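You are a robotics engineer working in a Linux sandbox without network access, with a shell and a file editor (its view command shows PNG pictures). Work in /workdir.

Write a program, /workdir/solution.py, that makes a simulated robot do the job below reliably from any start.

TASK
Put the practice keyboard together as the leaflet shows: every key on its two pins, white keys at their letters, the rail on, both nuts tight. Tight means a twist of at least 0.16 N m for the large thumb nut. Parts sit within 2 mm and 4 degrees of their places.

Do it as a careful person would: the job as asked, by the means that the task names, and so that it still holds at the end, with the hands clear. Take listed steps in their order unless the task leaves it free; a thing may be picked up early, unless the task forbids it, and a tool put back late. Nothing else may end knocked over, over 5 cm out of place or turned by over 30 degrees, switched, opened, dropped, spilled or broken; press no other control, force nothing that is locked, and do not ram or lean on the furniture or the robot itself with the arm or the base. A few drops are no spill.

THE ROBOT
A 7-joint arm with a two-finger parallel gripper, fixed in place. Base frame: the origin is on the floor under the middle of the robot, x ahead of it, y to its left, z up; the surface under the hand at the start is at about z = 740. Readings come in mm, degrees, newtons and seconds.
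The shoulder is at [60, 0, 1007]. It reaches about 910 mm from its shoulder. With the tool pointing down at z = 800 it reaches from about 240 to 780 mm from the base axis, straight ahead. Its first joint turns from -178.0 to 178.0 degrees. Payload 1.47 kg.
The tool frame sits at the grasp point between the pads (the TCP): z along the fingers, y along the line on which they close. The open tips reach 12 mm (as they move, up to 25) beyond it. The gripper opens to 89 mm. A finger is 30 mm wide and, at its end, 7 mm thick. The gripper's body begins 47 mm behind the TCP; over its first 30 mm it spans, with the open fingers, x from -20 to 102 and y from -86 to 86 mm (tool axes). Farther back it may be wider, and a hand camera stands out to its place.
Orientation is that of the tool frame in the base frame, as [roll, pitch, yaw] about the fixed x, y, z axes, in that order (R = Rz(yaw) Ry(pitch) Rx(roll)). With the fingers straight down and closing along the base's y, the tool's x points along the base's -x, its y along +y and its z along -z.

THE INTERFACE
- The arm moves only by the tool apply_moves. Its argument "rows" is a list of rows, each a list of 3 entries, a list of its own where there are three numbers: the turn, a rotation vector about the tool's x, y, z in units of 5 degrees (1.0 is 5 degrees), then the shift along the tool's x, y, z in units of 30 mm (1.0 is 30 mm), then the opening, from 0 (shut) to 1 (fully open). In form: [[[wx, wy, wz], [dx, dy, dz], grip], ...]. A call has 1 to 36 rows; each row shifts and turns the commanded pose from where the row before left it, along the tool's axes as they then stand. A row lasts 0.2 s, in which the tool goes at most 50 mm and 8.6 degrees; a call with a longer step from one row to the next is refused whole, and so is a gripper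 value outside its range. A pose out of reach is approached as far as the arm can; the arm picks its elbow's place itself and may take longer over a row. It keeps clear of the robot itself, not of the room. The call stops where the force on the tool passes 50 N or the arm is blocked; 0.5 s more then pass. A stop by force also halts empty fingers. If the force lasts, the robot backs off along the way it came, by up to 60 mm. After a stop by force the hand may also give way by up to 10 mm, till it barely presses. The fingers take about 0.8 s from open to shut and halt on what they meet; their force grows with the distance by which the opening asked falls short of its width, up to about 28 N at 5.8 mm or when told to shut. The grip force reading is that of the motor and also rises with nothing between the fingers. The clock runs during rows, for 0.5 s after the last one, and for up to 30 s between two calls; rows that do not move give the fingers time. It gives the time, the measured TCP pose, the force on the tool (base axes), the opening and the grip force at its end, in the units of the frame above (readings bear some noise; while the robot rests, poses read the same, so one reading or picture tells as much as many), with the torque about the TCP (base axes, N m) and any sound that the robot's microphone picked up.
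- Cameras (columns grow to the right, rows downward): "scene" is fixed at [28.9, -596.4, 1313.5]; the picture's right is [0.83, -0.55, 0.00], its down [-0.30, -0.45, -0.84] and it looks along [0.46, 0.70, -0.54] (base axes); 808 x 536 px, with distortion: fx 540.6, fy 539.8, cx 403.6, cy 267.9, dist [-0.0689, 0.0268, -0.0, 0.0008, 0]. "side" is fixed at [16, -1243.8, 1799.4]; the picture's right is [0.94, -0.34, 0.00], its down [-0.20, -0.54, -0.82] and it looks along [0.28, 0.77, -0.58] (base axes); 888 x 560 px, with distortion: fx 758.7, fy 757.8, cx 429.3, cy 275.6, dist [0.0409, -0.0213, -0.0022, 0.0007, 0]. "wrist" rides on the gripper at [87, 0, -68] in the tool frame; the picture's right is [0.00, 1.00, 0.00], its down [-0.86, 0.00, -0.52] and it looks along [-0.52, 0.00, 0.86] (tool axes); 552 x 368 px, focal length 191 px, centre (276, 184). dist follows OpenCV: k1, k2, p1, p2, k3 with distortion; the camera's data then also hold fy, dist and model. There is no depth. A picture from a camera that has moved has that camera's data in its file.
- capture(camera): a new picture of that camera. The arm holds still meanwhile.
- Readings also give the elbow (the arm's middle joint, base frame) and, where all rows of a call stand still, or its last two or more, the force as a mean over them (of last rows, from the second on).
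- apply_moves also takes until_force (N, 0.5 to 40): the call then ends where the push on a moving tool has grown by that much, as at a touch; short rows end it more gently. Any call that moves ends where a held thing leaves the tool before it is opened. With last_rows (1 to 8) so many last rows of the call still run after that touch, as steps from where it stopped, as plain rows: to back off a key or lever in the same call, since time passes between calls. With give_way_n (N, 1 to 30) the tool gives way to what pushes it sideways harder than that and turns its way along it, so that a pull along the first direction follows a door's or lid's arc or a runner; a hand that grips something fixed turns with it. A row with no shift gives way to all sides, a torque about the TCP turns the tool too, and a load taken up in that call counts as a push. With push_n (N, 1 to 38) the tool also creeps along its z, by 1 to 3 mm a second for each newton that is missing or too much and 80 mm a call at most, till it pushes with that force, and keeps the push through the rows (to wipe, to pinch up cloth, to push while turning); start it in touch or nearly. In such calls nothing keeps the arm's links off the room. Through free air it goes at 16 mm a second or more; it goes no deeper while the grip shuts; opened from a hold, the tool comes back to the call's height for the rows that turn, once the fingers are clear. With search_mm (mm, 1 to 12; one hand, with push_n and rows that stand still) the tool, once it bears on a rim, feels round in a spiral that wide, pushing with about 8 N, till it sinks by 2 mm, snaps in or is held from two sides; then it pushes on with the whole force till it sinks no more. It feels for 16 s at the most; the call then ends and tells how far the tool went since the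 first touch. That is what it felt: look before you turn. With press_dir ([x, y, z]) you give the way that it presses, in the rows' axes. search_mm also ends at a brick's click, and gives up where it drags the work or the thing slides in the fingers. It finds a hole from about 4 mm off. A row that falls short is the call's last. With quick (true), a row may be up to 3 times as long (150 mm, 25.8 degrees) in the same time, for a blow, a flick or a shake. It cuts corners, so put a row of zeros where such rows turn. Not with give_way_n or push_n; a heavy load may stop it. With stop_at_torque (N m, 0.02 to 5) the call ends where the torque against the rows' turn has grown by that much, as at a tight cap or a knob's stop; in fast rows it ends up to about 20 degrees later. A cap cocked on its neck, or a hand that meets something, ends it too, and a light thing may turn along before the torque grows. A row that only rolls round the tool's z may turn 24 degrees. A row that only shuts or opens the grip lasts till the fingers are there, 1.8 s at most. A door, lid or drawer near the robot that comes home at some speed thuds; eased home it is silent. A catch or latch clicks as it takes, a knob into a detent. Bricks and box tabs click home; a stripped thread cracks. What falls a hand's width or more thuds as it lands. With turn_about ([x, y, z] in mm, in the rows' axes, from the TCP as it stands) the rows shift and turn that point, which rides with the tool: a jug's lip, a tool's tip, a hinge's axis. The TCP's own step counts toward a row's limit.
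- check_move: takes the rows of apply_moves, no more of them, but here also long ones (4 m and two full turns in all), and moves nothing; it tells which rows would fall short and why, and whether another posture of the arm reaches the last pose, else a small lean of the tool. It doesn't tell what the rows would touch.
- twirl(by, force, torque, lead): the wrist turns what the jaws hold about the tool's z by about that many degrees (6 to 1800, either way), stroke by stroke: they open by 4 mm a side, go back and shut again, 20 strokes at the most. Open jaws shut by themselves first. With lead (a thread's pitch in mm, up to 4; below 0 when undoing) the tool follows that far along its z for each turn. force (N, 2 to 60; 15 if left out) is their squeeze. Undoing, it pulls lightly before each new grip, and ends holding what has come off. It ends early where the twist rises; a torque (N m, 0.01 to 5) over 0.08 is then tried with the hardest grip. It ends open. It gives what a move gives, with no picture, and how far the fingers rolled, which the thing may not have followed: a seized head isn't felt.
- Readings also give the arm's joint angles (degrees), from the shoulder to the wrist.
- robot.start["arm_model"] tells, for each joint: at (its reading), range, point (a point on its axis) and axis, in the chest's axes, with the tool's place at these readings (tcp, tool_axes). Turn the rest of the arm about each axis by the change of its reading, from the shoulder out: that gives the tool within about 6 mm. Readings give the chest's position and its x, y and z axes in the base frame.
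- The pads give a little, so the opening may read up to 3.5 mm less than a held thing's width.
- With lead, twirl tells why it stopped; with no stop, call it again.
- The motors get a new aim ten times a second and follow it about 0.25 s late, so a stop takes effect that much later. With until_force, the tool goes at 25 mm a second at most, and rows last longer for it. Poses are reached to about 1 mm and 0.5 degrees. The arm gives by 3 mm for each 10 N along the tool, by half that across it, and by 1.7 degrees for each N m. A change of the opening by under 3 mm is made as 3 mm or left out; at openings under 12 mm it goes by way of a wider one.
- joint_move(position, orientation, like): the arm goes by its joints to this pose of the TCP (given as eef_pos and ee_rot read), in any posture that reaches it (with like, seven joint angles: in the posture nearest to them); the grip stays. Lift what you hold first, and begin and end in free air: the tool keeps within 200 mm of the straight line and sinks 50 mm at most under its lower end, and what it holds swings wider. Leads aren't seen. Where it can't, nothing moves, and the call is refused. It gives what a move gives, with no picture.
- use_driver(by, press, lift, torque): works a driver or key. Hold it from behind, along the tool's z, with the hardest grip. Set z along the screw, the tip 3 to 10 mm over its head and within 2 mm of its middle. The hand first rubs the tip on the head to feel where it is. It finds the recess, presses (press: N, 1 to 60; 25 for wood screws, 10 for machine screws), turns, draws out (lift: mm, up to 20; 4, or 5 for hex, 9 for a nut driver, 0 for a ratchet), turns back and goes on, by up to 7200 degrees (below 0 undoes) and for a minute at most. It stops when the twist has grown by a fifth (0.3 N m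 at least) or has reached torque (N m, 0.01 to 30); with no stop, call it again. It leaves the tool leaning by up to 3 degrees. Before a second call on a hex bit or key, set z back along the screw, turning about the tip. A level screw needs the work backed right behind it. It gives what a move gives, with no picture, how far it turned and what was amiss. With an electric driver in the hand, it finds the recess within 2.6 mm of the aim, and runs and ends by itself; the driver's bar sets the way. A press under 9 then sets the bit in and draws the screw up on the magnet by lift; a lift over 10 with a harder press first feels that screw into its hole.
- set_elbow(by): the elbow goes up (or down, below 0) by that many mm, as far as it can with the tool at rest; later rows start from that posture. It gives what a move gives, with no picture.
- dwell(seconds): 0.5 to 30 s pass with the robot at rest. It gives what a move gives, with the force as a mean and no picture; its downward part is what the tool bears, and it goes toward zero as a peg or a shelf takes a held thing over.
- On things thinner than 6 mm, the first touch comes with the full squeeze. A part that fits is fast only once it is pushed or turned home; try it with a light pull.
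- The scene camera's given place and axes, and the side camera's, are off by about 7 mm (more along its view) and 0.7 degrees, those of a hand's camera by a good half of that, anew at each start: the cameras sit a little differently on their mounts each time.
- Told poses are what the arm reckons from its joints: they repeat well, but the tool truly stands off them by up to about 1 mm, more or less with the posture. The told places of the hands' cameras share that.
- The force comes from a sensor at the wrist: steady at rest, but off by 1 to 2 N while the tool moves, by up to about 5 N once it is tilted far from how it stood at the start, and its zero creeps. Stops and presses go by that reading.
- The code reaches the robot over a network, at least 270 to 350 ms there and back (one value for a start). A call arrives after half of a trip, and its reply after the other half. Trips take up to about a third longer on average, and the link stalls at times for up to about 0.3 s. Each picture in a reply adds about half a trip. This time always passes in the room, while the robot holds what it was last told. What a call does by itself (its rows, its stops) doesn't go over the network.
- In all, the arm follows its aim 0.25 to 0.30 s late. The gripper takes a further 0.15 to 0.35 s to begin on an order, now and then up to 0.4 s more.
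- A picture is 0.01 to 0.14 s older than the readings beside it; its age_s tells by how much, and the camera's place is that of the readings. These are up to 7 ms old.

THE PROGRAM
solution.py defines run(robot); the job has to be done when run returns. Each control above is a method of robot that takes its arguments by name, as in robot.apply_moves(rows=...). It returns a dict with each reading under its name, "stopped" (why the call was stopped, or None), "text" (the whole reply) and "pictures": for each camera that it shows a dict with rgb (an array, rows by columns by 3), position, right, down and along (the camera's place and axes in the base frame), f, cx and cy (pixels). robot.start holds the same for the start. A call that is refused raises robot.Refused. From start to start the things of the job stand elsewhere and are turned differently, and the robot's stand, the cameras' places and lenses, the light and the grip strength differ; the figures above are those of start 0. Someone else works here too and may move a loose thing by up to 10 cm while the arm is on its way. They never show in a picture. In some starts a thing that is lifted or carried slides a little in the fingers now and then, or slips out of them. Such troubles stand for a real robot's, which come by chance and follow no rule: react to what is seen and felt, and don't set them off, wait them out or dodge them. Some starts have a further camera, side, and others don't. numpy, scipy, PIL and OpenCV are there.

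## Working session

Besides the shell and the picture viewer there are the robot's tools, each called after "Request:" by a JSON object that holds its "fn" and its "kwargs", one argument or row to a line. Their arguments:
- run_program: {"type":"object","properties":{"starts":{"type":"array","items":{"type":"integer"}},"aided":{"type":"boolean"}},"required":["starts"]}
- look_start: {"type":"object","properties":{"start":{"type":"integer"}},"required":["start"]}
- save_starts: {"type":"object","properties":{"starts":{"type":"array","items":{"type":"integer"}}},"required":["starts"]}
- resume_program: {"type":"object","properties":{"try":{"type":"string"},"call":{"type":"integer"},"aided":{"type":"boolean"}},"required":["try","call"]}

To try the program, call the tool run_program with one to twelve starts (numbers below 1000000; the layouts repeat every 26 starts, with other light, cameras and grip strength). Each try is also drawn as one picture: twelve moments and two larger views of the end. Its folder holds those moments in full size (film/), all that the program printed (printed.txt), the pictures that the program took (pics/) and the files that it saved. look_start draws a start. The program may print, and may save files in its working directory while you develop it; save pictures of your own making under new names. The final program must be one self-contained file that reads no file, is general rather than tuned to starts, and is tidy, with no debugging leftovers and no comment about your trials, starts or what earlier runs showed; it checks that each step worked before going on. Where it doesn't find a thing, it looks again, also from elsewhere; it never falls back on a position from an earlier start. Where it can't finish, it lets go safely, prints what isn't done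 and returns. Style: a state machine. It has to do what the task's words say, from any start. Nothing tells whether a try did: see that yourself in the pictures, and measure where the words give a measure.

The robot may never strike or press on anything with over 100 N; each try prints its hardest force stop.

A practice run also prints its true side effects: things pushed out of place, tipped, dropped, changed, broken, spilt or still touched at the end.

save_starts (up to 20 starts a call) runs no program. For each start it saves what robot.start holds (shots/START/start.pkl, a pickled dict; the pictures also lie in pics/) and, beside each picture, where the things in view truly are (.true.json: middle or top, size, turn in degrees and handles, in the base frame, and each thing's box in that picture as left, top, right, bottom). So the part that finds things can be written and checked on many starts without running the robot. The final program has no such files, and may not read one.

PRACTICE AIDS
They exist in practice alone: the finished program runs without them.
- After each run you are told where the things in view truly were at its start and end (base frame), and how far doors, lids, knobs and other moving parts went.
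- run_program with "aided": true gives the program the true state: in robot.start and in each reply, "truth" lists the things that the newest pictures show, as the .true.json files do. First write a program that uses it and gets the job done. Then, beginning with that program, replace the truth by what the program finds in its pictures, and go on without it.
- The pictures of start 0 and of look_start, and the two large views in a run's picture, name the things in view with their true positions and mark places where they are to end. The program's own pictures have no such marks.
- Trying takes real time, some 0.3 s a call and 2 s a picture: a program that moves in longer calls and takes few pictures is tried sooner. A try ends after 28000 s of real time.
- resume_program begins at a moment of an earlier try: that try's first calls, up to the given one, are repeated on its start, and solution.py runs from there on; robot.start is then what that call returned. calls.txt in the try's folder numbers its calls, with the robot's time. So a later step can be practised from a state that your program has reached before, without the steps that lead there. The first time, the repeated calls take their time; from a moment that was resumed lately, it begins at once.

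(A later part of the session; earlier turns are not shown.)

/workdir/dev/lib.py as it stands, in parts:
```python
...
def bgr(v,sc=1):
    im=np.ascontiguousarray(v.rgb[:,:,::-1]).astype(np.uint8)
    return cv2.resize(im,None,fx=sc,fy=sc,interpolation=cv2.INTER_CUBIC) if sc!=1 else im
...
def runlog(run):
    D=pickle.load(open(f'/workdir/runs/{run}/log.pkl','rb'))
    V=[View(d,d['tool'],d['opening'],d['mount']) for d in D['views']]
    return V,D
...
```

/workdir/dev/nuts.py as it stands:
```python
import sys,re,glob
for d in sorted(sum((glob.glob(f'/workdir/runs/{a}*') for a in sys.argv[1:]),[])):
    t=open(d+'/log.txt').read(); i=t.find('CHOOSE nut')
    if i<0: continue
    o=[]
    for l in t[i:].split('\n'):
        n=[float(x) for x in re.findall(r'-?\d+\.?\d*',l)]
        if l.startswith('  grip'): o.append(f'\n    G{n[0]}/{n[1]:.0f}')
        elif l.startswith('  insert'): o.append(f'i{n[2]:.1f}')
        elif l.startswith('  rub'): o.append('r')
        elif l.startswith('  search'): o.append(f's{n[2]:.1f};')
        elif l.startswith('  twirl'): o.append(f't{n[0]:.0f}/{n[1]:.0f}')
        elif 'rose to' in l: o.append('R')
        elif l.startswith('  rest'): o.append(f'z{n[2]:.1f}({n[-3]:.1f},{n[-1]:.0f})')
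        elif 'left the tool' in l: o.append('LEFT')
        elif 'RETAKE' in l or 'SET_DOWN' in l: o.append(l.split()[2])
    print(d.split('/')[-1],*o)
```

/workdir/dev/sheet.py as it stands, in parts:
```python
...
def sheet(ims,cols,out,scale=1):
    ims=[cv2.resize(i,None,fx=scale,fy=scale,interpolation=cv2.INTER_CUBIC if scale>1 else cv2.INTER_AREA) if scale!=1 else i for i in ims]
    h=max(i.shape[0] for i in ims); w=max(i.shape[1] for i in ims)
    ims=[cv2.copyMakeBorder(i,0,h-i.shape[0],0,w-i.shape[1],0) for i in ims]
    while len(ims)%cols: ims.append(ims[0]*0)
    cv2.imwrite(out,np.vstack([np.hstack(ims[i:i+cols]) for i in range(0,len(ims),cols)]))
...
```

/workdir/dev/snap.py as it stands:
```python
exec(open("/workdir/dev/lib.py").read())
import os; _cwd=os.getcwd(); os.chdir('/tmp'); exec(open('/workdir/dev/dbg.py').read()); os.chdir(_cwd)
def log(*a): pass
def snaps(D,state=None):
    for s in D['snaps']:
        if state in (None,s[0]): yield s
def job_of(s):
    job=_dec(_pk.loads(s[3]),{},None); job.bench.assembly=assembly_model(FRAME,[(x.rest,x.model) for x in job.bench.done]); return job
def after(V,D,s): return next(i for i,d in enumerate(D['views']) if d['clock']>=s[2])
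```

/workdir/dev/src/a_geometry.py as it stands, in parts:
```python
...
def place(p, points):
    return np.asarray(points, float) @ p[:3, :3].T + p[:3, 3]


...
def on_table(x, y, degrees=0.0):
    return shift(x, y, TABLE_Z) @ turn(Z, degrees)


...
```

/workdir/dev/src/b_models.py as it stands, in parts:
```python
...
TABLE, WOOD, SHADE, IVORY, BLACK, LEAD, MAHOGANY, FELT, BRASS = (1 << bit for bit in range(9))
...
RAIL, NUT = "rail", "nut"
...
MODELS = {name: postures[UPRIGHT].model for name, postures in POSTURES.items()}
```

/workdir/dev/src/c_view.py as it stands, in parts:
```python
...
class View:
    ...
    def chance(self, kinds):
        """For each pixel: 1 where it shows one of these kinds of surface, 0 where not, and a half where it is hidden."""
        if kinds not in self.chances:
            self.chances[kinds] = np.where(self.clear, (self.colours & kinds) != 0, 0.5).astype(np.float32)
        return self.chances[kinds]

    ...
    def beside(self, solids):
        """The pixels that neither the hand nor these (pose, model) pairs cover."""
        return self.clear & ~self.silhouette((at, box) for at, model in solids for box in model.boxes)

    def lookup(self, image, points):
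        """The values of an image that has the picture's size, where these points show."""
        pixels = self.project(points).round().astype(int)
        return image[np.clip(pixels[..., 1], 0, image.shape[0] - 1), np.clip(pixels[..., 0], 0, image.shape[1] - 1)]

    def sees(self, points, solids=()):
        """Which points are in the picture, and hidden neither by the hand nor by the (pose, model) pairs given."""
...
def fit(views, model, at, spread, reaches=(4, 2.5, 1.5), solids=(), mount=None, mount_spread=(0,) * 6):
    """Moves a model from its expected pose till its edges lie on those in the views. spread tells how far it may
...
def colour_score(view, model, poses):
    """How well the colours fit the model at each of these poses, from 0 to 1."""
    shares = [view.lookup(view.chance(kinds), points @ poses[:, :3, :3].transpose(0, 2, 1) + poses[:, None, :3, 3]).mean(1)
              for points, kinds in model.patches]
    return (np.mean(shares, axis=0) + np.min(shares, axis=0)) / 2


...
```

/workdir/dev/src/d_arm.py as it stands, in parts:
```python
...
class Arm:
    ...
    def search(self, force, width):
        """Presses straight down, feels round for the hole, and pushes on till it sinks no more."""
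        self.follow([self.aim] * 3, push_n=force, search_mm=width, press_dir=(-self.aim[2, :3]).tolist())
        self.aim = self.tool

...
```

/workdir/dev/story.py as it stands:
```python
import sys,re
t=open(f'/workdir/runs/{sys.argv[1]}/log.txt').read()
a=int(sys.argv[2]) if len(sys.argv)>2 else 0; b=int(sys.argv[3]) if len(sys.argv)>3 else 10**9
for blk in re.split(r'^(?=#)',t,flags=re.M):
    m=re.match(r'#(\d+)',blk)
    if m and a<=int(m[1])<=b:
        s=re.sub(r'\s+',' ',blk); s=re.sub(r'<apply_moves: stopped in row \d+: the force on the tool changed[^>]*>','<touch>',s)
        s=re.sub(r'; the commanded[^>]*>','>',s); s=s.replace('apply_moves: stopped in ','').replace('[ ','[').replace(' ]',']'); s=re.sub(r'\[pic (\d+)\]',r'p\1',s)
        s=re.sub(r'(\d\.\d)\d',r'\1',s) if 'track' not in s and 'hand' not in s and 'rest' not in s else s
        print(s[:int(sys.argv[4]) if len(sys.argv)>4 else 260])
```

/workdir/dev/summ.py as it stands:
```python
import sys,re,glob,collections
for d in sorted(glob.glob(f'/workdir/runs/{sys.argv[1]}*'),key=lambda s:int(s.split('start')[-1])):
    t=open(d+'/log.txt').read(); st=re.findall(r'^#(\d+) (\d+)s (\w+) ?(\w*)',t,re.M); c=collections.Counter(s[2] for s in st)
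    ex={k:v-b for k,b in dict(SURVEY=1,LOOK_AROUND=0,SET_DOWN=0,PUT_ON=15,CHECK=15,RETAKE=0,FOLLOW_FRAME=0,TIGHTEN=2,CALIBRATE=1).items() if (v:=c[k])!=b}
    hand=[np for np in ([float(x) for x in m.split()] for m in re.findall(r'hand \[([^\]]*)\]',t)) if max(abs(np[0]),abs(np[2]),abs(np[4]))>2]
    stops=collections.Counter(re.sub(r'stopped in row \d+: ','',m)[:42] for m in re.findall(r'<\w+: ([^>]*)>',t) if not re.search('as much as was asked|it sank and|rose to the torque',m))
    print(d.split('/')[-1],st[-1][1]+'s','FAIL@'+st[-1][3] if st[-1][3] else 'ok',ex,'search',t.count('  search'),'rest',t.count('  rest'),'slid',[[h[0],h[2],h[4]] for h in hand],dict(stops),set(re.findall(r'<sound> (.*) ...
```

Request:
{"fn": "run_program", "kwargs": {
  "starts": [27,28,29,30,31,37,38,43,46,47,48,51]
}}

```text
start 27: the program ran to its end; ended at 937 s after 345 calls; force stops 0; side effects: none; picture: runs/039_start27/film.png
truly, at the start (base frame, mm): key frame middle [310.0, -287.0, 779.0], turned -133.0 degrees; white c key middle [123.0, -464.0, 753.0], turned -133.0 degrees; black key middle [449.0, -148.0, 755.0], turned -135.0 degrees; white d key middle [719.0, -32.0, 753.0], turned -160.0 degrees; black key middle [139.0, -716.0, 755.0], turned -140.0 degrees; white e key middle [523.0, -52.0, 753.0], turned -130.0 degrees; white f key middle [117.0, -615.0, 753.0], turned -135.0 degrees; black key middle [201.0, -390.0, 755.0], turned -140.0 degrees; white g key middle [451.0, -211.0, 753.0], turned -134.0 degrees; black key middle [129.0, -541.0, 755.0], turned -130.0 degrees; white a key middle [174.0, -440.0, 753.0], turned -138.0 degrees; black key middle [610.0, -58.0, 755.0], turned -137.0 degrees; white b key middle [481.0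, -110.0, 753.0], turned -136.0 degrees; key stop rail middle [610.0, -317.0, 747.0], turned 47.0 degrees; large thumb nut middle [305.0, -563.0, 746.0], turned -11.0 degrees; large thumb nut middle [304.0, -703.0, 746.0], turned -76.0 degrees
truly, at the end (base frame, mm): key frame middle [310.0, -287.0, 779.0], turned -133.0 degrees; white c key middle [360.0, -237.0, 781.0], turned -133.0 degrees; black key middle [353.0, -282.0, 783.0], turned -133.0 degrees; white d key middle [344.0, -254.0, 781.0], turned -133.0 degrees; black key middle [289.0, -351.0, 783.0], turned -133.0 degrees; white e key middle [328.0, -272.0, 781.0], turned -133.0 degrees; white f key middle [312.0, -288.0, 781.0], turned -133.0 degrees; black key middle [372.0, -261.0, 783.0], turned -133.0 degrees; white g key middle [296.0, -306.0, 781.0], turned -133.0 degrees; black key middle [325.0, -312.0, 783.0], turned -133.0 degrees; white a key middle [280.0, -323.0, 781.0], turned -133.0 degrees; black key middle [307.0, -332.0, 783.0], turned -133.0 degrees; white b key middle [264.0, -340.0, 781.0], turned -133.0 degrees; key stop rail middle [302.0, -279.0, 798.0], turned 47.0 degrees; large thumb nut middle [367.0, -209.0, 811.0], turned -7.0 degrees; large thumb nut middle [237.0, -350.0, 811.0], turned -123.0 degrees

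start 28: the program ran to its end; ended at 990 s after 352 calls; force stops 0; side effects: none; picture: runs/039_start28/film.png
truly, at the start (base frame, mm): key frame middle [359.0, 449.0, 779.0], turned -48.0 degrees; white c key middle [532.0, 263.0, 753.0], turned -50.0 degrees; black key middle [193.0, 585.0, 755.0], turned -45.0 degrees; white d key middle [6.0, 748.0, 753.0], turned -53.0 degrees; black key middle [650.0, 112.0, 755.0], turned -35.0 degrees; white e key middle [90.0, 626.0, 753.0], turned -45.0 degrees; white f key middle [617.0, 191.0, 753.0], turned -42.0 degrees; black key middle [449.0, 329.0, 755.0], turned -45.0 degrees; white g key middle [196.0, 533.0, 753.0], turned -47.0 degrees; black key middle [588.0, 222.0, 755.0], turned -46.0 degrees; white a key middle [460.0, 279.0, 753.0], turned -47.0 degrees; black key middle [30.0, 658.0, 755.0], turned -43.0 degrees; white b key middle [147.0, 597.0, 753.0], turned -42.0 degrees; key stop rail middle [277.0, 765.0, 747.0], turned -36.0 degrees; large thumb nut middle [611.0, 465.0, 746.0], turned -39.0 degrees; large thumb nut middle [677.0, 364.0, 746.0], turned -56.0 degrees
truly, at the end (base frame, mm): key frame middle [359.0, 449.0, 779.0], turned -48.0 degrees; white c key middle [314.0, 503.0, 781.0], turned -48.0 degrees; black key middle [358.0, 492.0, 783.0], turned -48.0 degrees; white d key middle [329.0, 485.0, 781.0], turned -48.0 degrees; black key middle [422.0, 422.0, 783.0], turned -48.0 degrees; white e key middle [345.0, 468.0, 781.0], turned -48.0 degrees; white f key middle [361.0, 451.0, 781.0], turned -48.0 degrees; black key middle [339.0, 513.0, 783.0], turned -48.0 degrees; white g key middle [377.0, 433.0, 781.0], turned -48.0 degrees; black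 key middle [385.0, 461.0, 783.0], turned -48.0 degrees; white a key middle [393.0, 415.0, 781.0], turned -48.0 degrees; black key middle [404.0, 442.0, 783.0], turned -48.0 degrees; white b key middle [408.0, 398.0, 781.0], turned -47.0 degrees; key stop rail middle [351.0, 442.0, 798.0], turned -48.0 degrees; large thumb nut middle [286.0, 512.0, 811.0], turned -28.0 degrees; large thumb nut middle [416.0, 370.0, 811.0], turned -52.0 degrees

start 29: the program ran to its end; ended at 953 s after 346 calls; force stops 0; side effects: none; picture: runs/039_start29/film.png
truly, at the start (base frame, mm): key frame middle [320.0, 344.0, 779.0], turned -41.0 degrees; white c key middle [504.0, 173.0, 753.0], turned -48.0 degrees; black key middle [161.0, 473.0, 755.0], turned -49.0 degrees; white d key middle [72.0, 747.0, 753.0], turned -45.0 degrees; black key middle [718.0, 105.0, 755.0], turned -61.0 degrees; white e key middle [103.0, 566.0, 753.0], turned -47.0 degrees; white f key middle [579.0, 78.0, 753.0], turned -43.0 degrees; black key middle [420.0, 232.0, 755.0], turned -48.0 degrees; white g key middle [197.0, 436.0, 753.0], turned -48.0 degrees; black key middle [587.0, 176.0, 755.0], turned -45.0 degrees; white a key middle [459.0, 206.0, 753.0], turned -44.0 degrees; black key middle [114.0, 677.0, 755.0], turned -58.0 degrees; white b key middle [123.0, 509.0, 753.0], turned -49.0 degrees; key stop rail middle [319.0, 755.0, 747.0], turned -155.0 degrees; large thumb nut middle [576.0, 332.0, 746.0], turned 65.0 degrees; large thumb nut middle [700.0, 287.0, 746.0], turned -39.0 degrees
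truly, at the end (base frame, mm): key frame middle [320.0, 344.0, 779.0], turned -42.0 degrees; white c key middle [269.0, 393.0, 781.0], turned -41.0 degrees; black key middle [314.0, 387.0, 783.0], turned -42.0 degrees; white d key middle [286.0, 377.0, 781.0], turned -41.0 degrees; black key middle [385.0, 324.0, 783.0], turned -42.0 degrees; white e key middle [304.0, 361.0, 781.0], turned -42.0 degrees; white f key middle [321.0, 346.0, 781.0], turned -42.0 degrees; black key middle [293.0, 405.0, 783.0], turned -42.0 degrees; white g key middle [339.0, 330.0, 781.0], turned -42.0 degrees; black key middle [345.0, 360.0, 783.0], turned -41.0 degrees; white a key middle [357.0, 315.0, 781.0], turned -42.0 degrees; black key middle [365.0, 342.0, 783.0], turned -42.0 degrees; white b key middle [374.0, 299.0, 781.0], turned -41.0 degrees; key stop rail middle [313.0, 335.0, 798.0], turned -42.0 degrees; large thumb nut middle [241.0, 399.0, 811.0], turned 70.0 degrees; large thumb nut middle [384.0, 272.0, 811.0], turned -31.0 degrees

start 30: the program ran to its end; ended at 566 s after 306 calls; force stops 0; side effects: none; picture: runs/039_start30/film.png
truly, at the start (base frame, mm): key frame middle [323.0, 414.0, 779.0], turned -49.0 degrees; white c key middle [467.0, 181.0, 753.0], turned -46.0 degrees; black key middle [129.0, 529.0, 755.0], turned -43.0 degrees; white d key middle [-12.0, 702.0, 753.0], turned -35.0 degrees; black key middle [678.0, 97.0, 755.0], turned -50.0 degrees; white e key middle [77.0, 616.0, 753.0], turned -42.0 degrees; white f key middle [585.0, 148.0, 753.0], turned -39.0 degrees; black key middle [449.0, 320.0, 755.0], turned -42.0 degrees; white g key middle [175.0, 506.0, 753.0], turned -47.0 degrees;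 black key middle [551.0, 186.0, 755.0], turned -47.0 degrees; white a key middle [419.0, 219.0, 753.0], turned -42.0 degrees; black key middle [26.0, 629.0, 755.0], turned -47.0 degrees; white b key middle [87.0, 555.0, 753.0], turned -44.0 degrees; key stop rail middle [220.0, 702.0, 747.0], turned -45.0 degrees; large thumb nut middle [577.0, 388.0, 746.0], turned 123.0 degrees; large thumb nut middle [651.0, 354.0, 746.0], turned -140.0 degrees
truly, at the end (base frame, mm): key frame middle [323.0, 414.0, 779.0], turned -49.0 degrees; white c key middle [279.0, 469.0, 781.0], turned -49.0 degrees; black key middle [323.0, 457.0, 783.0], turned -49.0 degrees; white d key middle [294.0, 452.0, 781.0], turned -49.0 degrees; black key middle [385.0, 386.0, 783.0], turned -49.0 degrees; white e key middle [310.0, 434.0, 781.0], turned -49.0 degrees; white f key middle [325.0, 416.0, 781.0], turned -49.0 degrees; black key middle [304.0, 479.0, 783.0], turned -49.0 degrees; white g key middle [340.0, 398.0, 781.0], turned -49.0 degrees; black key middle [350.0, 426.0, 783.0], turned -49.0 degrees; white a key middle [355.0, 380.0, 781.0], turned -49.0 degrees; black key middle [367.0, 406.0, 783.0], turned -49.0 degrees; white b key middle [371.0, 363.0, 781.0], turned -49.0 degrees; key stop rail middle [220.0, 702.0, 747.0], turned -45.0 degrees; large thumb nut middle [577.0, 388.0, 746.0], turned 123.0 degrees; large thumb nut middle [651.0, 354.0, 746.0], turned -140.0 degrees
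Not done: rail
Not done: nut
Not done: nut

start 31: the program ran to its end; ended at 1047 s after 379 calls; force stops 0; side effects: none; picture: runs/039_start31/film.png
truly, at the start (base frame, mm): key frame middle [452.0, 343.0, 779.0], turned -40.0 degrees; white c key middle [601.0, 103.0, 753.0], turned -42.0 degrees; black key middle [272.0, 455.0, 755.0], turned -44.0 degrees; white d key middle [86.0, 624.0, 753.0], turned -62.0 degrees; black key middle [807.0, 49.0, 755.0], turned 112.0 degrees; white e key middle [215.0, 551.0, 753.0], turned -46.0 degrees; white f key middle [674.0, 41.0, 753.0], turned -47.0 degrees; black key middle [604.0, 250.0, 755.0], turned -48.0 degrees; white g key middle [317.0, 449.0, 753.0], turned -45.0 degrees; black key middle [679.0, 122.0, 755.0], turned -43.0 degrees; white a key middle [590.0, 165.0, 753.0], turned -43.0 degrees; black key middle [134.0, 544.0, 755.0], turned -48.0 degrees; white b key middle [221.0, 497.0, 753.0], turned -46.0 degrees; key stop rail middle [367.0, 632.0, 747.0], turned -47.0 degrees; large thumb nut middle [740.0, 335.0, 746.0], turned -38.0 degrees; large thumb nut middle [767.0, 370.0, 746.0], turned 125.0 degrees
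truly, at the end (base frame, mm): key frame middle [452.0, 343.0, 779.0], turned -40.0 degrees; white c key middle [400.0, 390.0, 781.0], turned -40.0 degrees; black key middle [445.0, 386.0, 783.0], turned -40.0 degrees; white d key middle [418.0, 375.0, 781.0], turned -40.0 degrees; black key middle [518.0, 324.0, 783.0], turned -40.0 degrees; white e key middle [436.0, 360.0, 781.0], turned -40.0 degrees; white f key middle [454.0, 345.0, 781.0], turned -40.0 degrees; black key middle [424.0, 403.0, 783.0], turned -40.0 degrees; white g key middle [472.0, 330.0, 781.0], turned -40.0 degrees; black key middle [477.0, 359.0, 783.0], turned -40.0 degrees; white a key middle [490.0, 314.0, 781.0], turned -40.0 degrees; black key middle [498.0, 341.0, 783.0], turned -40.0 degrees; white b key middle [508.0, 299.0, 781.0], turned -40.0 degrees; key stop rail middle [445.0, 334.0, 798.0], turned -40.0 degrees; large thumb nut middle [372.0, 396.0, 811.0], turned 27.0 degrees; large thumb nut middle [519.0, 273.0, 811.0], turned 141.0 degrees

start 37: the program ran to its end; ended at 951 s after 342 calls; force stops 0; side effects: none; picture: runs/039_start37/film.png
truly, at the start (base frame, mm): key frame middle [411.0, 383.0, 779.0], turned -47.0 degrees; white c key middle [582.0, 148.0, 753.0], turned -45.0 degrees; black key middle [292.0, 534.0, 755.0], turned -44.0 degrees; white d key middle [83.0, 761.0, 753.0], turned -23.0 degrees; black key middle [691.0, 17.0, 755.0], turned -50.0 degrees; white e key middle [157.0, 557.0, 753.0], turned -42.0 degrees; white f key middle [684.0, 119.0, 753.0], turned -49.0 degrees; black key middle [537.0, 272.0, 755.0], turned -43.0 degrees; white g key middle [283.0, 458.0, 753.0], turned -45.0 degrees;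 black key middle [630.0, 148.0, 755.0], turned -45.0 degrees; white a key middle [545.0, 170.0, 753.0], turned -45.0 degrees; black key middle [118.0, 600.0, 755.0], turned -54.0 degrees; white b key middle [200.0, 516.0, 753.0], turned -51.0 degrees; key stop rail middle [369.0, 677.0, 747.0], turned 125.0 degrees; large thumb nut middle [655.0, 311.0, 746.0], turned -56.0 degrees; large thumb nut middle [724.0, 264.0, 746.0], turned -22.0 degrees
truly, at the end (base frame, mm): key frame middle [411.0, 383.0, 779.0], turned -47.0 degrees; white c key middle [364.0, 436.0, 781.0], turned -47.0 degrees; black key middle [409.0, 426.0, 783.0], turned -47.0 degrees; white d key middle [381.0, 418.0, 781.0], turned -47.0 degrees; black key middle [474.0, 357.0, 783.0], turned -46.0 degrees; white e key middle [397.0, 402.0, 781.0], turned -47.0 degrees; white f key middle [413.0, 385.0, 781.0], turned -47.0 degrees; black key middle [389.0, 447.0, 783.0], turned -46.0 degrees; white g key middle [429.0, 367.0, 781.0], turned -47.0 degrees; black key middle [437.0, 396.0, 783.0], turned -46.0 degrees; white a key middle [445.0, 350.0, 781.0], turned -47.0 degrees; black key middle [455.0, 377.0, 783.0], turned -46.0 degrees; white b key middle [461.0, 333.0, 781.0], turned -47.0 degrees; key stop rail middle [403.0, 375.0, 798.0], turned 133.0 degrees; large thumb nut middle [337.0, 445.0, 811.0], turned -94.0 degrees; large thumb nut middle [469.0, 305.0, 811.0], turned 5.0 degrees

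start 38: the program ran to its end; ended at 946 s after 340 calls; force stops 0; side effects: none; picture: runs/039_start38/film.png
truly, at the start (base frame, mm): key frame middle [377.0, 347.0, 779.0], turned -48.0 degrees; white c key middle [544.0, 154.0, 753.0], turned -45.0 degrees; black key middle [265.0, 511.0, 755.0], turned -42.0 degrees; white d key middle [87.0, 777.0, 753.0], turned -53.0 degrees; black key middle [779.0, 98.0, 755.0], turned -41.0 degrees; white e key middle [172.0, 568.0, 753.0], turned -47.0 degrees; white f key middle [651.0, 91.0, 753.0], turned -46.0 degrees; black key middle [521.0, 271.0, 755.0], turned -39.0 degrees; white g key middle [284.0, 458.0, 753.0], turned -45.0 degrees; black key middle [653.0, 164.0, 755.0], turned -49.0 degrees; white a key middle [564.0, 248.0, 753.0], turned -45.0 degrees; black key middle [159.0, 644.0, 755.0], turned -54.0 degrees; white b key middle [220.0, 538.0, 753.0], turned -42.0 degrees; key stop rail middle [348.0, 669.0, 747.0], turned -48.0 degrees; large thumb nut middle [595.0, 415.0, 746.0], turned -100.0 degrees; large thumb nut middle [693.0, 278.0, 746.0], turned -54.0 degrees
truly, at the end (base frame, mm): key frame middle [377.0, 347.0, 779.0], turned -48.0 degrees; white c key middle [332.0, 401.0, 781.0], turned -48.0 degrees; black key middle [376.0, 390.0, 783.0], turned -48.0 degrees; white d key middle [348.0, 383.0, 781.0], turned -48.0 degrees; black key middle [440.0, 319.0, 783.0], turned -48.0 degrees; white e key middle [363.0, 366.0, 781.0], turned -48.0 degrees; white f key middle [379.0, 349.0, 781.0], turned -48.0 degrees; black key middle [357.0, 411.0, 783.0], turned -48.0 degrees; white g key middle [395.0, 331.0, 781.0], turned -48.0 degrees;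 black key middle [404.0, 360.0, 783.0], turned -48.0 degrees; white a key middle [410.0, 313.0, 781.0], turned -48.0 degrees; black key middle [421.0, 340.0, 783.0], turned -48.0 degrees; white b key middle [426.0, 296.0, 781.0], turned -48.0 degrees; key stop rail middle [369.0, 340.0, 798.0], turned -48.0 degrees; large thumb nut middle [305.0, 411.0, 811.0], turned -117.0 degrees; large thumb nut middle [433.0, 268.0, 811.0], turned -56.0 degrees

start 43: the program ran to its end; ended at 878 s after 304 calls; force stops 0; side effects: none; picture: runs/039_start43/film.png
truly, at the start (base frame, mm): key frame middle [457.0, 76.0, 779.0], turned -87.0 degrees; white c key middle [430.0, -202.0, 753.0], turned -93.0 degrees; black key middle [450.0, 277.0, 755.0], turned -90.0 degrees; white d key middle [583.0, 573.0, 753.0], turned -107.0 degrees; black key middle [460.0, -349.0, 755.0], turned -100.0 degrees; white e key middle [412.0, 392.0, 753.0], turned -87.0 degrees; white f key middle [427.0, -290.0, 753.0], turned -93.0 degrees; black key middle [385.0, -99.0, 755.0], turned -82.0 degrees; white g key middle [437.0, 234.0, 753.0], turned -94.0 degrees; black key middle [450.0, -241.0, 755.0], turned -90.0 degrees; white a key middle [441.0, -150.0, 753.0], turned -91.0 degrees; black key middle [389.0, 465.0, 755.0], turned -77.0 degrees; white b key middle [427.0, 327.0, 753.0], turned -86.0 degrees; key stop rail middle [629.0, 398.0, 747.0], turned 103.0 degrees; large thumb nut middle [648.0, -18.0, 746.0], turned 115.0 degrees; large thumb nut middle [684.0, -163.0, 746.0], turned -79.0 degrees
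truly, at the end (base frame, mm): key frame middle [457.0, 76.0, 779.0], turned -87.0 degrees; white c key middle [456.0, 146.0, 781.0], turned -87.0 degrees; black key middle [483.0, 110.0, 783.0], turned -87.0 degrees; white d key middle [457.0, 123.0, 781.0], turned -87.0 degrees; black key middle [488.0, 16.0, 783.0], turned -87.0 degrees; white e key middle [458.0, 100.0, 781.0], turned -87.0 degrees; white f key middle [460.0, 76.0, 781.0], turned -87.0 degrees; black key middle [481.0, 139.0, 783.0], turned -87.0 degrees; white g key middle [461.0, 53.0, 781.0], turned -87.0 degrees; black key middle [485.0, 69.0, 783.0], turned -87.0 degrees; white a key middle [462.0, 29.0, 781.0], turned -87.0 degrees; black key middle [487.0, 42.0, 783.0], turned -87.0 degrees; white b key middle [463.0, 6.0, 781.0], turned -87.0 degrees; key stop rail middle [445.0, 75.0, 798.0], turned 93.0 degrees; large thumb nut middle [441.0, 171.0, 811.0], turned 78.0 degrees; large thumb nut middle [451.0, -21.0, 811.0], turned -77.0 degrees

start 46: the program ran to its end; ended at 1000 s after 349 calls; force stops 0; side effects: none; picture: runs/039_start46/film.png
truly, at the start (base frame, mm): key frame middle [442.0, 272.0, 779.0], turned -44.0 degrees; white c key middle [602.0, 44.0, 753.0], turned -50.0 degrees; black key middle [306.0, 416.0, 755.0], turned -46.0 degrees; white d key middle [130.0, 684.0, 753.0], turned 147.0 degrees; black key middle [734.0, -64.0, 755.0], turned -48.0 degrees; white e key middle [185.0, 512.0, 753.0], turned -49.0 degrees; white f key middle [693.0, -8.0, 753.0], turned -51.0 degrees; black key middle [556.0, 191.0, 755.0], turned -45.0 degrees; white g key middle [329.0, 377.0, 753.0], turned -47.0 degrees; black key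 middle [666.0, 42.0, 755.0], turned -45.0 degrees; white a key middle [565.0, 88.0, 753.0], turned -42.0 degrees; black key middle [240.0, 675.0, 755.0], turned -34.0 degrees; white b key middle [242.0, 451.0, 753.0], turned -54.0 degrees; key stop rail middle [432.0, 658.0, 747.0], turned -160.0 degrees; large thumb nut middle [715.0, 186.0, 746.0], turned -157.0 degrees; large thumb nut middle [680.0, 259.0, 746.0], turned -114.0 degrees
truly, at the end (base frame, mm): key frame middle [440.0, 270.0, 779.0], turned -44.0 degrees; white c key middle [391.0, 321.0, 781.0], turned -44.0 degrees; black key middle [436.0, 313.0, 783.0], turned -44.0 degrees; white d key middle [408.0, 304.0, 781.0], turned -44.0 degrees; black key middle [504.0, 248.0, 783.0], turned -44.0 degrees; white e key middle [425.0, 288.0, 781.0], turned -44.0 degrees; white f key middle [442.0, 272.0, 781.0], turned -44.0 degrees; black key middle [416.0, 333.0, 783.0], turned -44.0 degrees; white g key middle [459.0, 256.0, 781.0], turned -44.0 degrees; black key middle [466.0, 285.0, 783.0], turned -44.0 degrees; white a key middle [476.0, 239.0, 781.0], turned -44.0 degrees; black key middle [485.0, 266.0, 783.0], turned -44.0 degrees; white b key middle [493.0, 223.0, 781.0], turned -44.0 degrees; key stop rail middle [432.0, 262.0, 798.0], turned -44.0 degrees; large thumb nut middle [502.0, 196.0, 811.0], turned -137.0 degrees; large thumb nut middle [363.0, 328.0, 811.0], turned -98.0 degrees

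start 47: the program ran to its end; ended at 848 s after 303 calls; force stops 0; side effects: none; picture: runs/039_start47/film.png
truly, at the start (base frame, mm): key frame middle [470.0, 128.0, 779.0], turned -93.0 degrees; white c key middle [475.0, -130.0, 753.0], turned -90.0 degrees; black key middle [411.0, 326.0, 755.0], turned -91.0 degrees; white d key middle [440.0, 550.0, 753.0], turned -103.0 degrees; black key middle [455.0, -338.0, 755.0], turned -72.0 degrees; white e key middle [399.0, 424.0, 753.0], turned -90.0 degrees; white f key middle [405.0, -235.0, 753.0], turned -94.0 degrees; black key middle [429.0, -24.0, 755.0], turned -90.0 degrees; white g key middle [427.0, 280.0, 753.0], turned -86.0 degrees; black key middle [515.0, -174.0, 755.0], turned -92.0 degrees; white a key middle [409.0, -90.0, 753.0], turned -91.0 degrees; black key middle [412.0, 464.0, 755.0], turned -88.0 degrees; white b key middle [419.0, 375.0, 753.0], turned -86.0 degrees; key stop rail middle [614.0, 433.0, 747.0], turned -93.0 degrees; large thumb nut middle [672.0, -81.0, 746.0], turned -116.0 degrees; large thumb nut middle [660.0, -142.0, 746.0], turned -169.0 degrees
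truly, at the end (base frame, mm): key frame middle [470.0, 128.0, 779.0], turned -93.0 degrees; white c key middle [476.0, 198.0, 781.0], turned -93.0 degrees; black key middle [500.0, 159.0, 783.0], turned -93.0 degrees; white d key middle [475.0, 174.0, 781.0], turned -93.0 degrees; black key middle [495.0, 64.0, 783.0], turned -93.0 degrees; white e key middle [474.0, 151.0, 781.0], turned -93.0 degrees; white f key middle [473.0, 128.0, 781.0], turned -93.0 degrees; black key middle [501.0, 187.0, 783.0], turned -93.0 degrees; white g key middle [472.0, 104.0, 781.0], turned -93.0 degrees; black key middle [498.0, 118.0, 783.0], turned -92.0 degrees; white a key middle [471.0, 81.0, 781.0], turned -93.0 degrees; black key middle [497.0, 92.0, 783.0], turned -93.0 degrees; white b key middle [469.0, 57.0, 781.0], turned -93.0 degrees; key stop rail middle [459.0, 129.0, 798.0], turned -93.0 degrees; large thumb nut middle [464.0, 224.0, 811.0], turned -117.0 degrees; large thumb nut middle [455.0, 32.0, 811.0], turned 150.0 degrees

start 48: the program ran to its end; ended at 1005 s after 372 calls; force stops 0; side effects: none; picture: runs/039_start48/film.png
truly, at the start (base frame, mm): key frame middle [405.0, 344.0, 779.0], turned -45.0 degrees; white c key middle [540.0, 125.0, 753.0], turned -48.0 degrees; black key middle [243.0, 458.0, 755.0], turned -43.0 degrees; white d key middle [77.0, 683.0, 753.0], turned -61.0 degrees; black key middle [702.0, -18.0, 755.0], turned -14.0 degrees; white e key middle [132.0, 546.0, 753.0], turned -44.0 degrees; white f key middle [633.0, 80.0, 753.0], turned -47.0 degrees; black key middle [500.0, 250.0, 755.0], turned -43.0 degrees; white g key middle [245.0, 390.0, 753.0], turned -44.0 degrees; black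 key middle [598.0, 105.0, 755.0], turned -47.0 degrees; white a key middle [510.0, 194.0, 753.0], turned -45.0 degrees; black key middle [79.0, 557.0, 755.0], turned -48.0 degrees; white b key middle [195.0, 500.0, 753.0], turned -46.0 degrees; key stop rail middle [305.0, 646.0, 747.0], turned -49.0 degrees; large thumb nut middle [691.0, 337.0, 746.0], turned 4.0 degrees; large thumb nut middle [723.0, 293.0, 746.0], turned -69.0 degrees
truly, at the end (base frame, mm): key frame middle [405.0, 344.0, 779.0], turned -45.0 degrees; white c key middle [357.0, 395.0, 781.0], turned -45.0 degrees; black key middle [382.0, 407.0, 783.0], turned -45.0 degrees; white d key middle [374.0, 379.0, 781.0], turned -45.0 degrees; black key middle [450.0, 339.0, 783.0], turned -45.0 degrees; white e key middle [391.0, 362.0, 781.0], turned -45.0 degrees; white f key middle [407.0, 346.0, 781.0], turned -45.0 degrees; black key middle [469.0, 320.0, 783.0], turned -45.0 degrees; white g key middle [424.0, 329.0, 781.0], turned -45.0 degrees; black key middle [402.0, 387.0, 783.0], turned -45.0 degrees; white a key middle [440.0, 312.0, 781.0], turned -45.0 degrees; black key middle [431.0, 358.0, 783.0], turned -45.0 degrees; white b key middle [457.0, 296.0, 781.0], turned -45.0 degrees; key stop rail middle [397.0, 336.0, 798.0], turned -45.0 degrees; large thumb nut middle [329.0, 404.0, 811.0], turned 55.0 degrees; large thumb nut middle [466.0, 268.0, 811.0], turned -23.0 degrees

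start 51: the program ran to its end; ended at 840 s after 291 calls; force stops 0; side effects: none; picture: runs/039_start51/film.png
truly, at the start (base frame, mm): key frame middle [425.0, 69.0, 779.0], turned -93.0 degrees; white c key middle [422.0, -195.0, 753.0], turned -87.0 degrees; black key middle [400.0, 289.0, 755.0], turned -90.0 degrees; white d key middle [469.0, 513.0, 753.0], turned -85.0 degrees; black key middle [431.0, -393.0, 755.0], turned -97.0 degrees; white e key middle [352.0, 386.0, 753.0], turned -95.0 degrees; white f key middle [468.0, -298.0, 753.0], turned -90.0 degrees; black key middle [460.0, -91.0, 755.0], turned -88.0 degrees; white g key middle [372.0, 230.0, 753.0], turned -86.0 degrees; black key middle [391.0, -251.0, 755.0], turned -88.0 degrees; white a key middle [385.0, -128.0, 753.0], turned -89.0 degrees; black key middle [411.0, 449.0, 755.0], turned -88.0 degrees; white b key middle [379.0, 333.0, 753.0], turned -91.0 degrees; key stop rail middle [590.0, 358.0, 747.0], turned -99.0 degrees; large thumb nut middle [611.0, -84.0, 746.0], turned -74.0 degrees; large thumb nut middle [661.0, -181.0, 746.0], turned -178.0 degrees
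truly, at the end (base frame, mm): key frame middle [425.0, 69.0, 779.0], turned -93.0 degrees; white c key middle [431.0, 140.0, 781.0], turned -93.0 degrees; black key middle [454.0, 101.0, 783.0], turned -93.0 degrees; white d key middle [429.0, 116.0, 781.0], turned -93.0 degrees; black key middle [450.0, 6.0, 783.0], turned -93.0 degrees; white e key middle [429.0, 92.0, 781.0], turned -93.0 degrees; white f key middle [427.0, 69.0, 781.0], turned -93.0 degrees; black key middle [456.0, 128.0, 783.0], turned -93.0 degrees; white g key middle [426.0, 45.0, 781.0], turned -93.0 degrees; black key middle [452.0, 60.0, 783.0], turned -93.0 degrees; white a key middle [425.0, 22.0, 781.0], turned -93.0 degrees; black key middle [451.0, 33.0, 783.0], turned -93.0 degrees; white b key middle [424.0, -2.0, 781.0], turned -93.0 degrees; key stop rail middle [414.0, 69.0, 798.0], turned -93.0 degrees; large thumb nut middle [418.0, 165.0, 811.0], turned -82.0 degrees; large thumb nut middle [409.0, -26.0, 811.0], turned -173.0 degrees
```

```bash
cd /workdir/dev; python summ.py 039 | cut -c1-330; python story.py 039_start30 235 999 210 | head -24
```

```text
039_start27 933s ok {'LOOK_AROUND': 2, 'SET_DOWN': 2} search 0 rest 15 slid [] {'the held thing left the tool; the commande': 2} {"['heard: thud']"}
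039_start28 986s ok {'LOOK_AROUND': 1, 'SET_DOWN': 4} search 2 rest 15 slid [] {} 
039_start29 950s ok {'SURVEY': 2, 'SET_DOWN': 2} search 0 rest 15 slid [] {} 
039_start30 564s FAIL@rail {'SURVEY': 4, 'LOOK_AROUND': 1, 'SET_DOWN': 1, 'PUT_ON': -3, 'CHECK': -3, 'TIGHTEN': -2} search 0 rest 12 slid [] {'the held thing left the tool; the commande': 1} {"['heard: thud']"}
039_start31 1043s ok {'LOOK_AROUND': 4, 'SET_DOWN': 5} search 0 rest 15 slid [[-0.43, -2.23, 1.3]] {'the held thing left the tool; the commande': 1} 
039_start37 948s ok {'LOOK_AROUND': 1, 'SET_DOWN': 3} search 2 rest 15 slid [] {} 
039_start38 942s ok {'LOOK_AROUND': 1, 'SET_DOWN': 3} search 0 rest 15 slid [] {} 
039_start43 874s ok {'SET_DOWN': 1} search 1 rest 15 slid [] {} 
039_start46 997s ok {'SURVEY': 2, 'LOOK_AROUND': 1, 'SET_DOWN': 1, 'PUT_ON': 1} search 8 rest 15 slid [[-0.82, -1.72, 2.11], [-2.91, -2.34, 0.74]] {'the held thing left the tool; the commande': 1} 
039_start47 845s ok {'LOOK_AROUND': 1} search 2 rest 15 slid [[-0.82, -1.22, 2.19]] {} 
039_start48 1002s ok {'SURVEY': 1, 'LOOK_AROUND': 2, 'SET_DOWN': 4} search 0 rest 15 slid [[-1.14, -1.67, 3.31]] {'the held thing left the tool; the commande': 2} 
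039_start51 836s ok {} search 1 rest 15 slid [] {} 
#237 435s CARRY B <row 10: the held thing left the tool> <sound> ['heard: thud'] brought 0.0 [-0.2 0. -0.7] [-59.1 188.4 90.1] 
#239 439s LOOK_AROUND B p59 nut[175, -186, -41]3.3 nut[209, -261, -41]3.3 B[-72, 233, 5]3.2 
#243 444s CHOOSE B grasp 0.0 0 [-2. 0. -44.4 0. 0. 0.] [-71.8 232.8 5.2] 
#243 444s APPROACH B p60 confirm 0:100/100/154 [-0.0 -0.2 -0.0] 154 
#246 449s PICK B down True [-0.15 -0.03 -0.2 -0.1 0.1 0.03] 19.1 p61 track [0.15 0.19 0.01] 0.91 0.83 128 grip 11.9 27.8 [0. -0.5 0.] 
#251 456s CARRY B brought 11.9 [-0.1 -0.4 -1.] [10.8 -75.8 68.8] 
#252 462s ALIGN B p62 hand [-0.19 0.11 0.18 -0.05 0.39 0.08] 0.89 1.0 110 frame [-0.01 -0.04 0.61 0.07 -0.05 -0.02] 0.95 0.96 1121 
#253 462s PUT_ON B over [0.7 0.2 27.4 0.0 0.1 -0.0] insert [-0.0 -0.0 -0.0 0.1 0.2 0.0] [0. -0.4 -0.8] [0.0, 0.0, 0.0] 11.9 
#256 469s CHECK B p63 frame [0.2 0.12 0.66 0.07 -0.02 0.] 0.94 0.95 1155 rest [0.5 -0.01 0.17 0.15 0.26 0.07] [0.47 0.23 0.63] 0.99 1.0 150 
#259 472s CHOOSE rail 
#259 472s SURVEY rail p64 p65 p66 p67 p68 leaflet [179. 63. 5.] nut[174, -186, -41]3.3 nut[209, -261, -41]3.3 
#275 502s CHOOSE rail 
#275 502s SURVEY rail p69 p70 p71 p72 p73 leaflet [179. 63. 5.] nut[174, -186, -41]3.3 nut[209, -261, -41]3.3 
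#290 533s CHOOSE rail 
#290 533s SURVEY rail p74 p75 p76 p77 p78 leaflet [179. 63. 5.] nut[174, -186, -41]3.3 nut[209, -261, -41]3.3 
#305 564s CHOOSE rail 
#305 564s SURVEY rail 
#305 564s RETREAT rail 
```

```bash
cd /workdir/dev; sed -i "s/        elif l.startswith('  search')/        elif l.startswith('  rub'): o.append('r')\n        elif l.startswith('  search')/" nuts.py; python nuts.py 039 | tr -d '\n' | sed 's/039_/\n/g; s/  */ /g' | cut -c1-260; echo; python story.py 039_start30 0 30 600 | grep SURVEY
```

```text
start27 G24.8/28 i-0.1 t1050/7 t890/6 R t246/4 z0.6(1.0,38) G24.8/28 SET_DOWN G24.8/27 LEFT G24.4/28 i-0.2 t1070/7 t900/6 R t183/4 z0.2(1.0,38)
start28 G24.8/28 SET_DOWN G24.8/28 i5.6 r s0.6; t990/7 t880/6 R t257/4 z2.3(1.0,39) G24.8/28 SET_DOWN G24.5/28 i4.0 r s-1.1; t1020/7 t880/6 R t220/4 z0.5(1.0,38)
start29 G24.4/21 i0.4 t1030/7 t900/6 R t221/4 z1.2(1.0,38) G23.2/21 i0.0 t1060/7 t900/6 R t220/4 z0.3(0.9,32)
start31 G24.8/28 SET_DOWN G24.8/28 i-0.2 t1060/7 t900/6 R t361/7 z0.5(0.9,35) G23.2/28 SET_DOWN LEFT G23.7/28 SET_DOWN G12.0/28 SET_DOWN G24.4/28 i-0.3 t1110/7 t900/6 R t146/3 z1.0(0.9,33)
start37 G24.8/28 i5.2 r s-0.5; t980/6 t900/6 R t297/4 z1.3(1.0,38) G24.8/28 SET_DOWN G24.8/28 i5.3 r s0.4; t1030/7 t880/6 R t220/4 z0.3(1.0,37)
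start38 G24.5/28 i0.2 t1040/7 t900/6 R t219/4 z0.2(0.9,34) G24.8/28 i0.5 t1060/7 t900/6 R t220/4 z0.5(1.0,39)
start43 G23.1/24 i5.0 r s-0.8; t970/6 t890/6 R t272/4 z0.8(1.0,36) G23.1/24 i0.1 t1060/7 t900/6 R t220/4 z0.6(1.0,37)
start46 G23.2/27 i5.6 r s0.1; t990/7 t900/6 R t245/4 z0.6(1.0,39) G24.8/28 i0.6 t1080/7 t900/6 R t183/4 z0.6(1.0,38)
start47 G24.5/28 i0.6 t1020/7 t900/6 R t248/4 z0.2(1.0,38) G23.1/28 i4.3 r s-0.6; t980/6 t900/6 R t273/4 z0.6(1.0,37)
start48 G23.2/28 SET_DOWN G23.2/28 i0.7 t1050/7 t890/6 R t220/4 z0.5(1.0,37) G24.8/27 SET_DOWN G24.8/28 i0.4 t1070/7 t900/6 R t182/4 z1.8(1.0,38)
start51 G23.1/28 i0.2 t1030/7 t890/6 R t247/4 z0.7(1.0,37) G23.1/28 i-0.2 t1060/7 t900/6 R t221/4 z1.0(1.0,37)

#12 26s SURVEY black p6 p7 p8 p9 p10 leaflet [178. 63. 5.] C[-36, -266, 3]3.3 F[32, -367, 10]3.3 D[-56, 439, 15]3.3 nut[174, -186, -41]3.3 nut[208, -261, -41]3.3 G[-44, 168, 2]3.3 B[-78, 257, 6]3.3 black[60, -473, -1]3.3 A[-47, -211, 7]3.3 black[33, -154, 7]3.3 E[-45, 310, 7]3.3 black[23, -322, 2]2.9 black[-86, 357, 2]2.9 black[-72, 213, 6]2.9 
```

```bash
cd /workdir/dev; cat > t5.py <<'E'
exec(open('snap.py').read())
V,D=runlog('039_start30')
s=[x for x in D['snaps'] if x[0]=='SURVEY' and x[1]==259][-1]; job=job_of(s); b=job.bench
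at=on_table(220,702,-45); m=MODELS[RAIL]; sol=b.keyboard+b.furniture
for i in (7,8,65,66,70,71,75,76):
    v=V[i]; f=fit([v],m,at,(4,4,0,0,0,3),solids=sol)
    print(i,round(f.match,2),f.count,colour_score(v,m,f.at[None]).round(2),[round(float(v.lookup(v.chance(k),place(f.at,p)).mean()),2) for p,k in m.patches],len(search(v,m,where=v.table&v.beside(sol))),v.sees(place(at,m.core),sol).mean().round(2))
ims=[]
for i in (65,66):
    im=bgr(V[i]); ims.append(im.copy()); im[(V[i].colours&MAHOGANY)>0]=(255,0,255); im[(V[i].colours&TABLE)>0]=(255,128,0); ims.append(im)
sheet(ims,2,'/workdir/v/a.png')
E
python t5.py
```

```text
7 1.0 79 [0.63] [0.87, 1.0, 1.0, 0.38, 1.0, 1.0, 1.0] 2 1.0
8 0.96 76 [0.46] [0.6, 1.0, 0.88, 0.12, 1.0, 1.0, 1.0] 1 1.0
65 0.94 74 [0.49] [0.8, 1.0, 1.0, 0.12, 1.0, 1.0, 1.0] 2 1.0
66 0.96 76 [0.55] [0.73, 1.0, 1.0, 0.25, 1.0, 1.0, 1.0] 2 1.0
70 0.97 77 [0.63] [0.8, 1.0, 1.0, 0.38, 1.0, 1.0, 1.0] 3 1.0
71 0.95 75 [0.57] [0.93, 1.0, 1.0, 0.25, 1.0, 1.0, 1.0] 3 1.0
75 0.96 76 [0.49] [0.8, 1.0, 1.0, 0.12, 1.0, 1.0, 1.0] 1 1.0
76 0.97 77 [0.55] [0.67, 1.0, 1.0, 0.25, 1.0, 1.0, 1.0] 1 1.0
```

View /workdir/v/a.png

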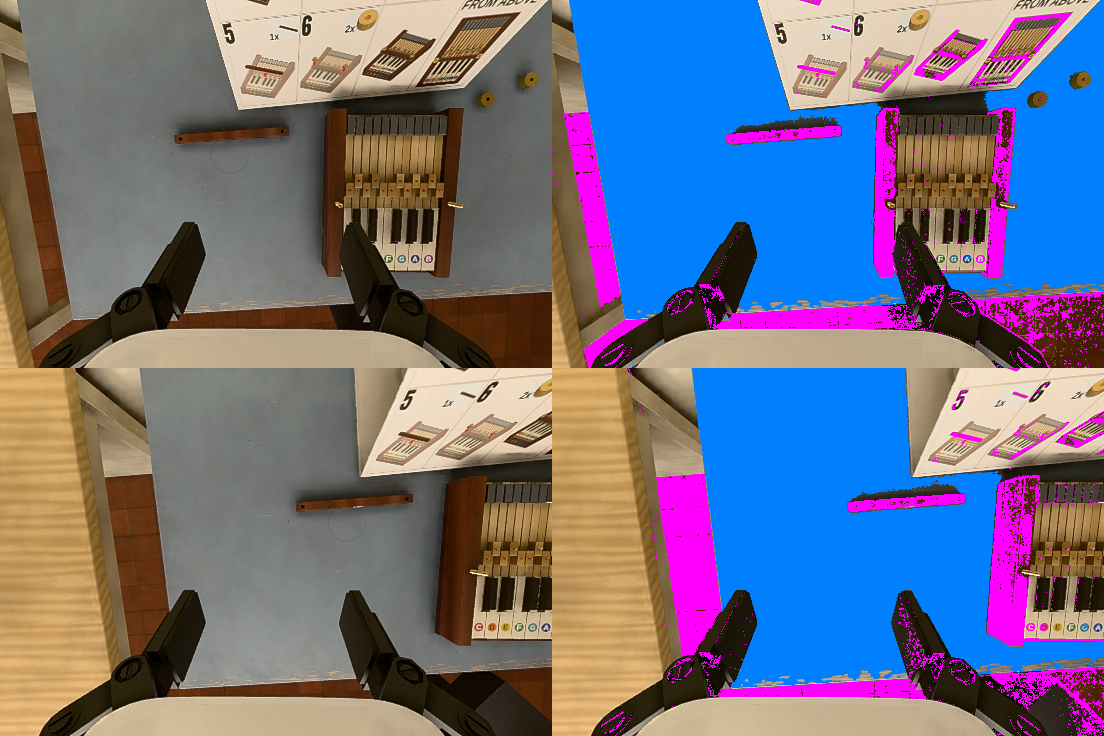

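Request:
{"fn": "save_starts", "kwargs": {
  "starts": [100,101,102,103,104,105,106,107,108,109,110,111,112,113,114,115,116,117,118,119]
}}

```text
shots/100: start.pkl, pics/000_scene.true.json, pics/000_wrist.true.json, pics/000_side.true.json
shots/101: start.pkl, pics/000_scene.true.json, pics/000_wrist.true.json, pics/000_side.true.json
shots/102: start.pkl, pics/000_scene.true.json, pics/000_wrist.true.json, pics/000_side.true.json
shots/103: start.pkl, pics/000_scene.true.json, pics/000_wrist.true.json, pics/000_side.true.json
shots/104: start.pkl, pics/000_scene.true.json, pics/000_wrist.true.json, pics/000_side.true.json
shots/105: start.pkl, pics/000_scene.true.json, pics/000_wrist.true.json, pics/000_side.true.json
shots/106: start.pkl, pics/000_scene.true.json, pics/000_wrist.true.json, pics/000_side.true.json
shots/107: start.pkl, pics/000_scene.true.json, pics/000_wrist.true.json, pics/000_side.true.json
shots/108: start.pkl, pics/000_scene.true.json, pics/000_wrist.true.json, pics/000_side.true.json
shots/109: start.pkl, pics/000_scene.true.json, pics/000_wrist.true.json, pics/000_side.true.json
shots/110: start.pkl, pics/000_scene.true.json, pics/000_wrist.true.json, pics/000_side.true.json
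shots/111: start.pkl, pics/000_scene.true.json, pics/000_wrist.true.json, pics/000_side.true.json
shots/112: start.pkl, pics/000_scene.true.json, pics/000_wrist.true.json, pics/000_side.true.json
shots/113: start.pkl, pics/000_scene.true.json, pics/000_wrist.true.json, pics/000_side.true.json
shots/114: start.pkl, pics/000_scene.true.json, pics/000_wrist.true.json, pics/000_side.true.json
shots/115: start.pkl, pics/000_scene.true.json, pics/000_wrist.true.json, pics/000_side.true.json
shots/116: start.pkl, pics/000_scene.true.json, pics/000_wrist.true.json, pics/000_side.true.json
shots/117: start.pkl, pics/000_scene.true.json, pics/000_wrist.true.json, pics/000_side.true.json
shots/118: start.pkl, pics/000_scene.true.json, pics/000_wrist.true.json, pics/000_side.true.json
shots/119: start.pkl, pics/000_scene.true.json, pics/000_wrist.true.json, pics/000_side.true.json
```

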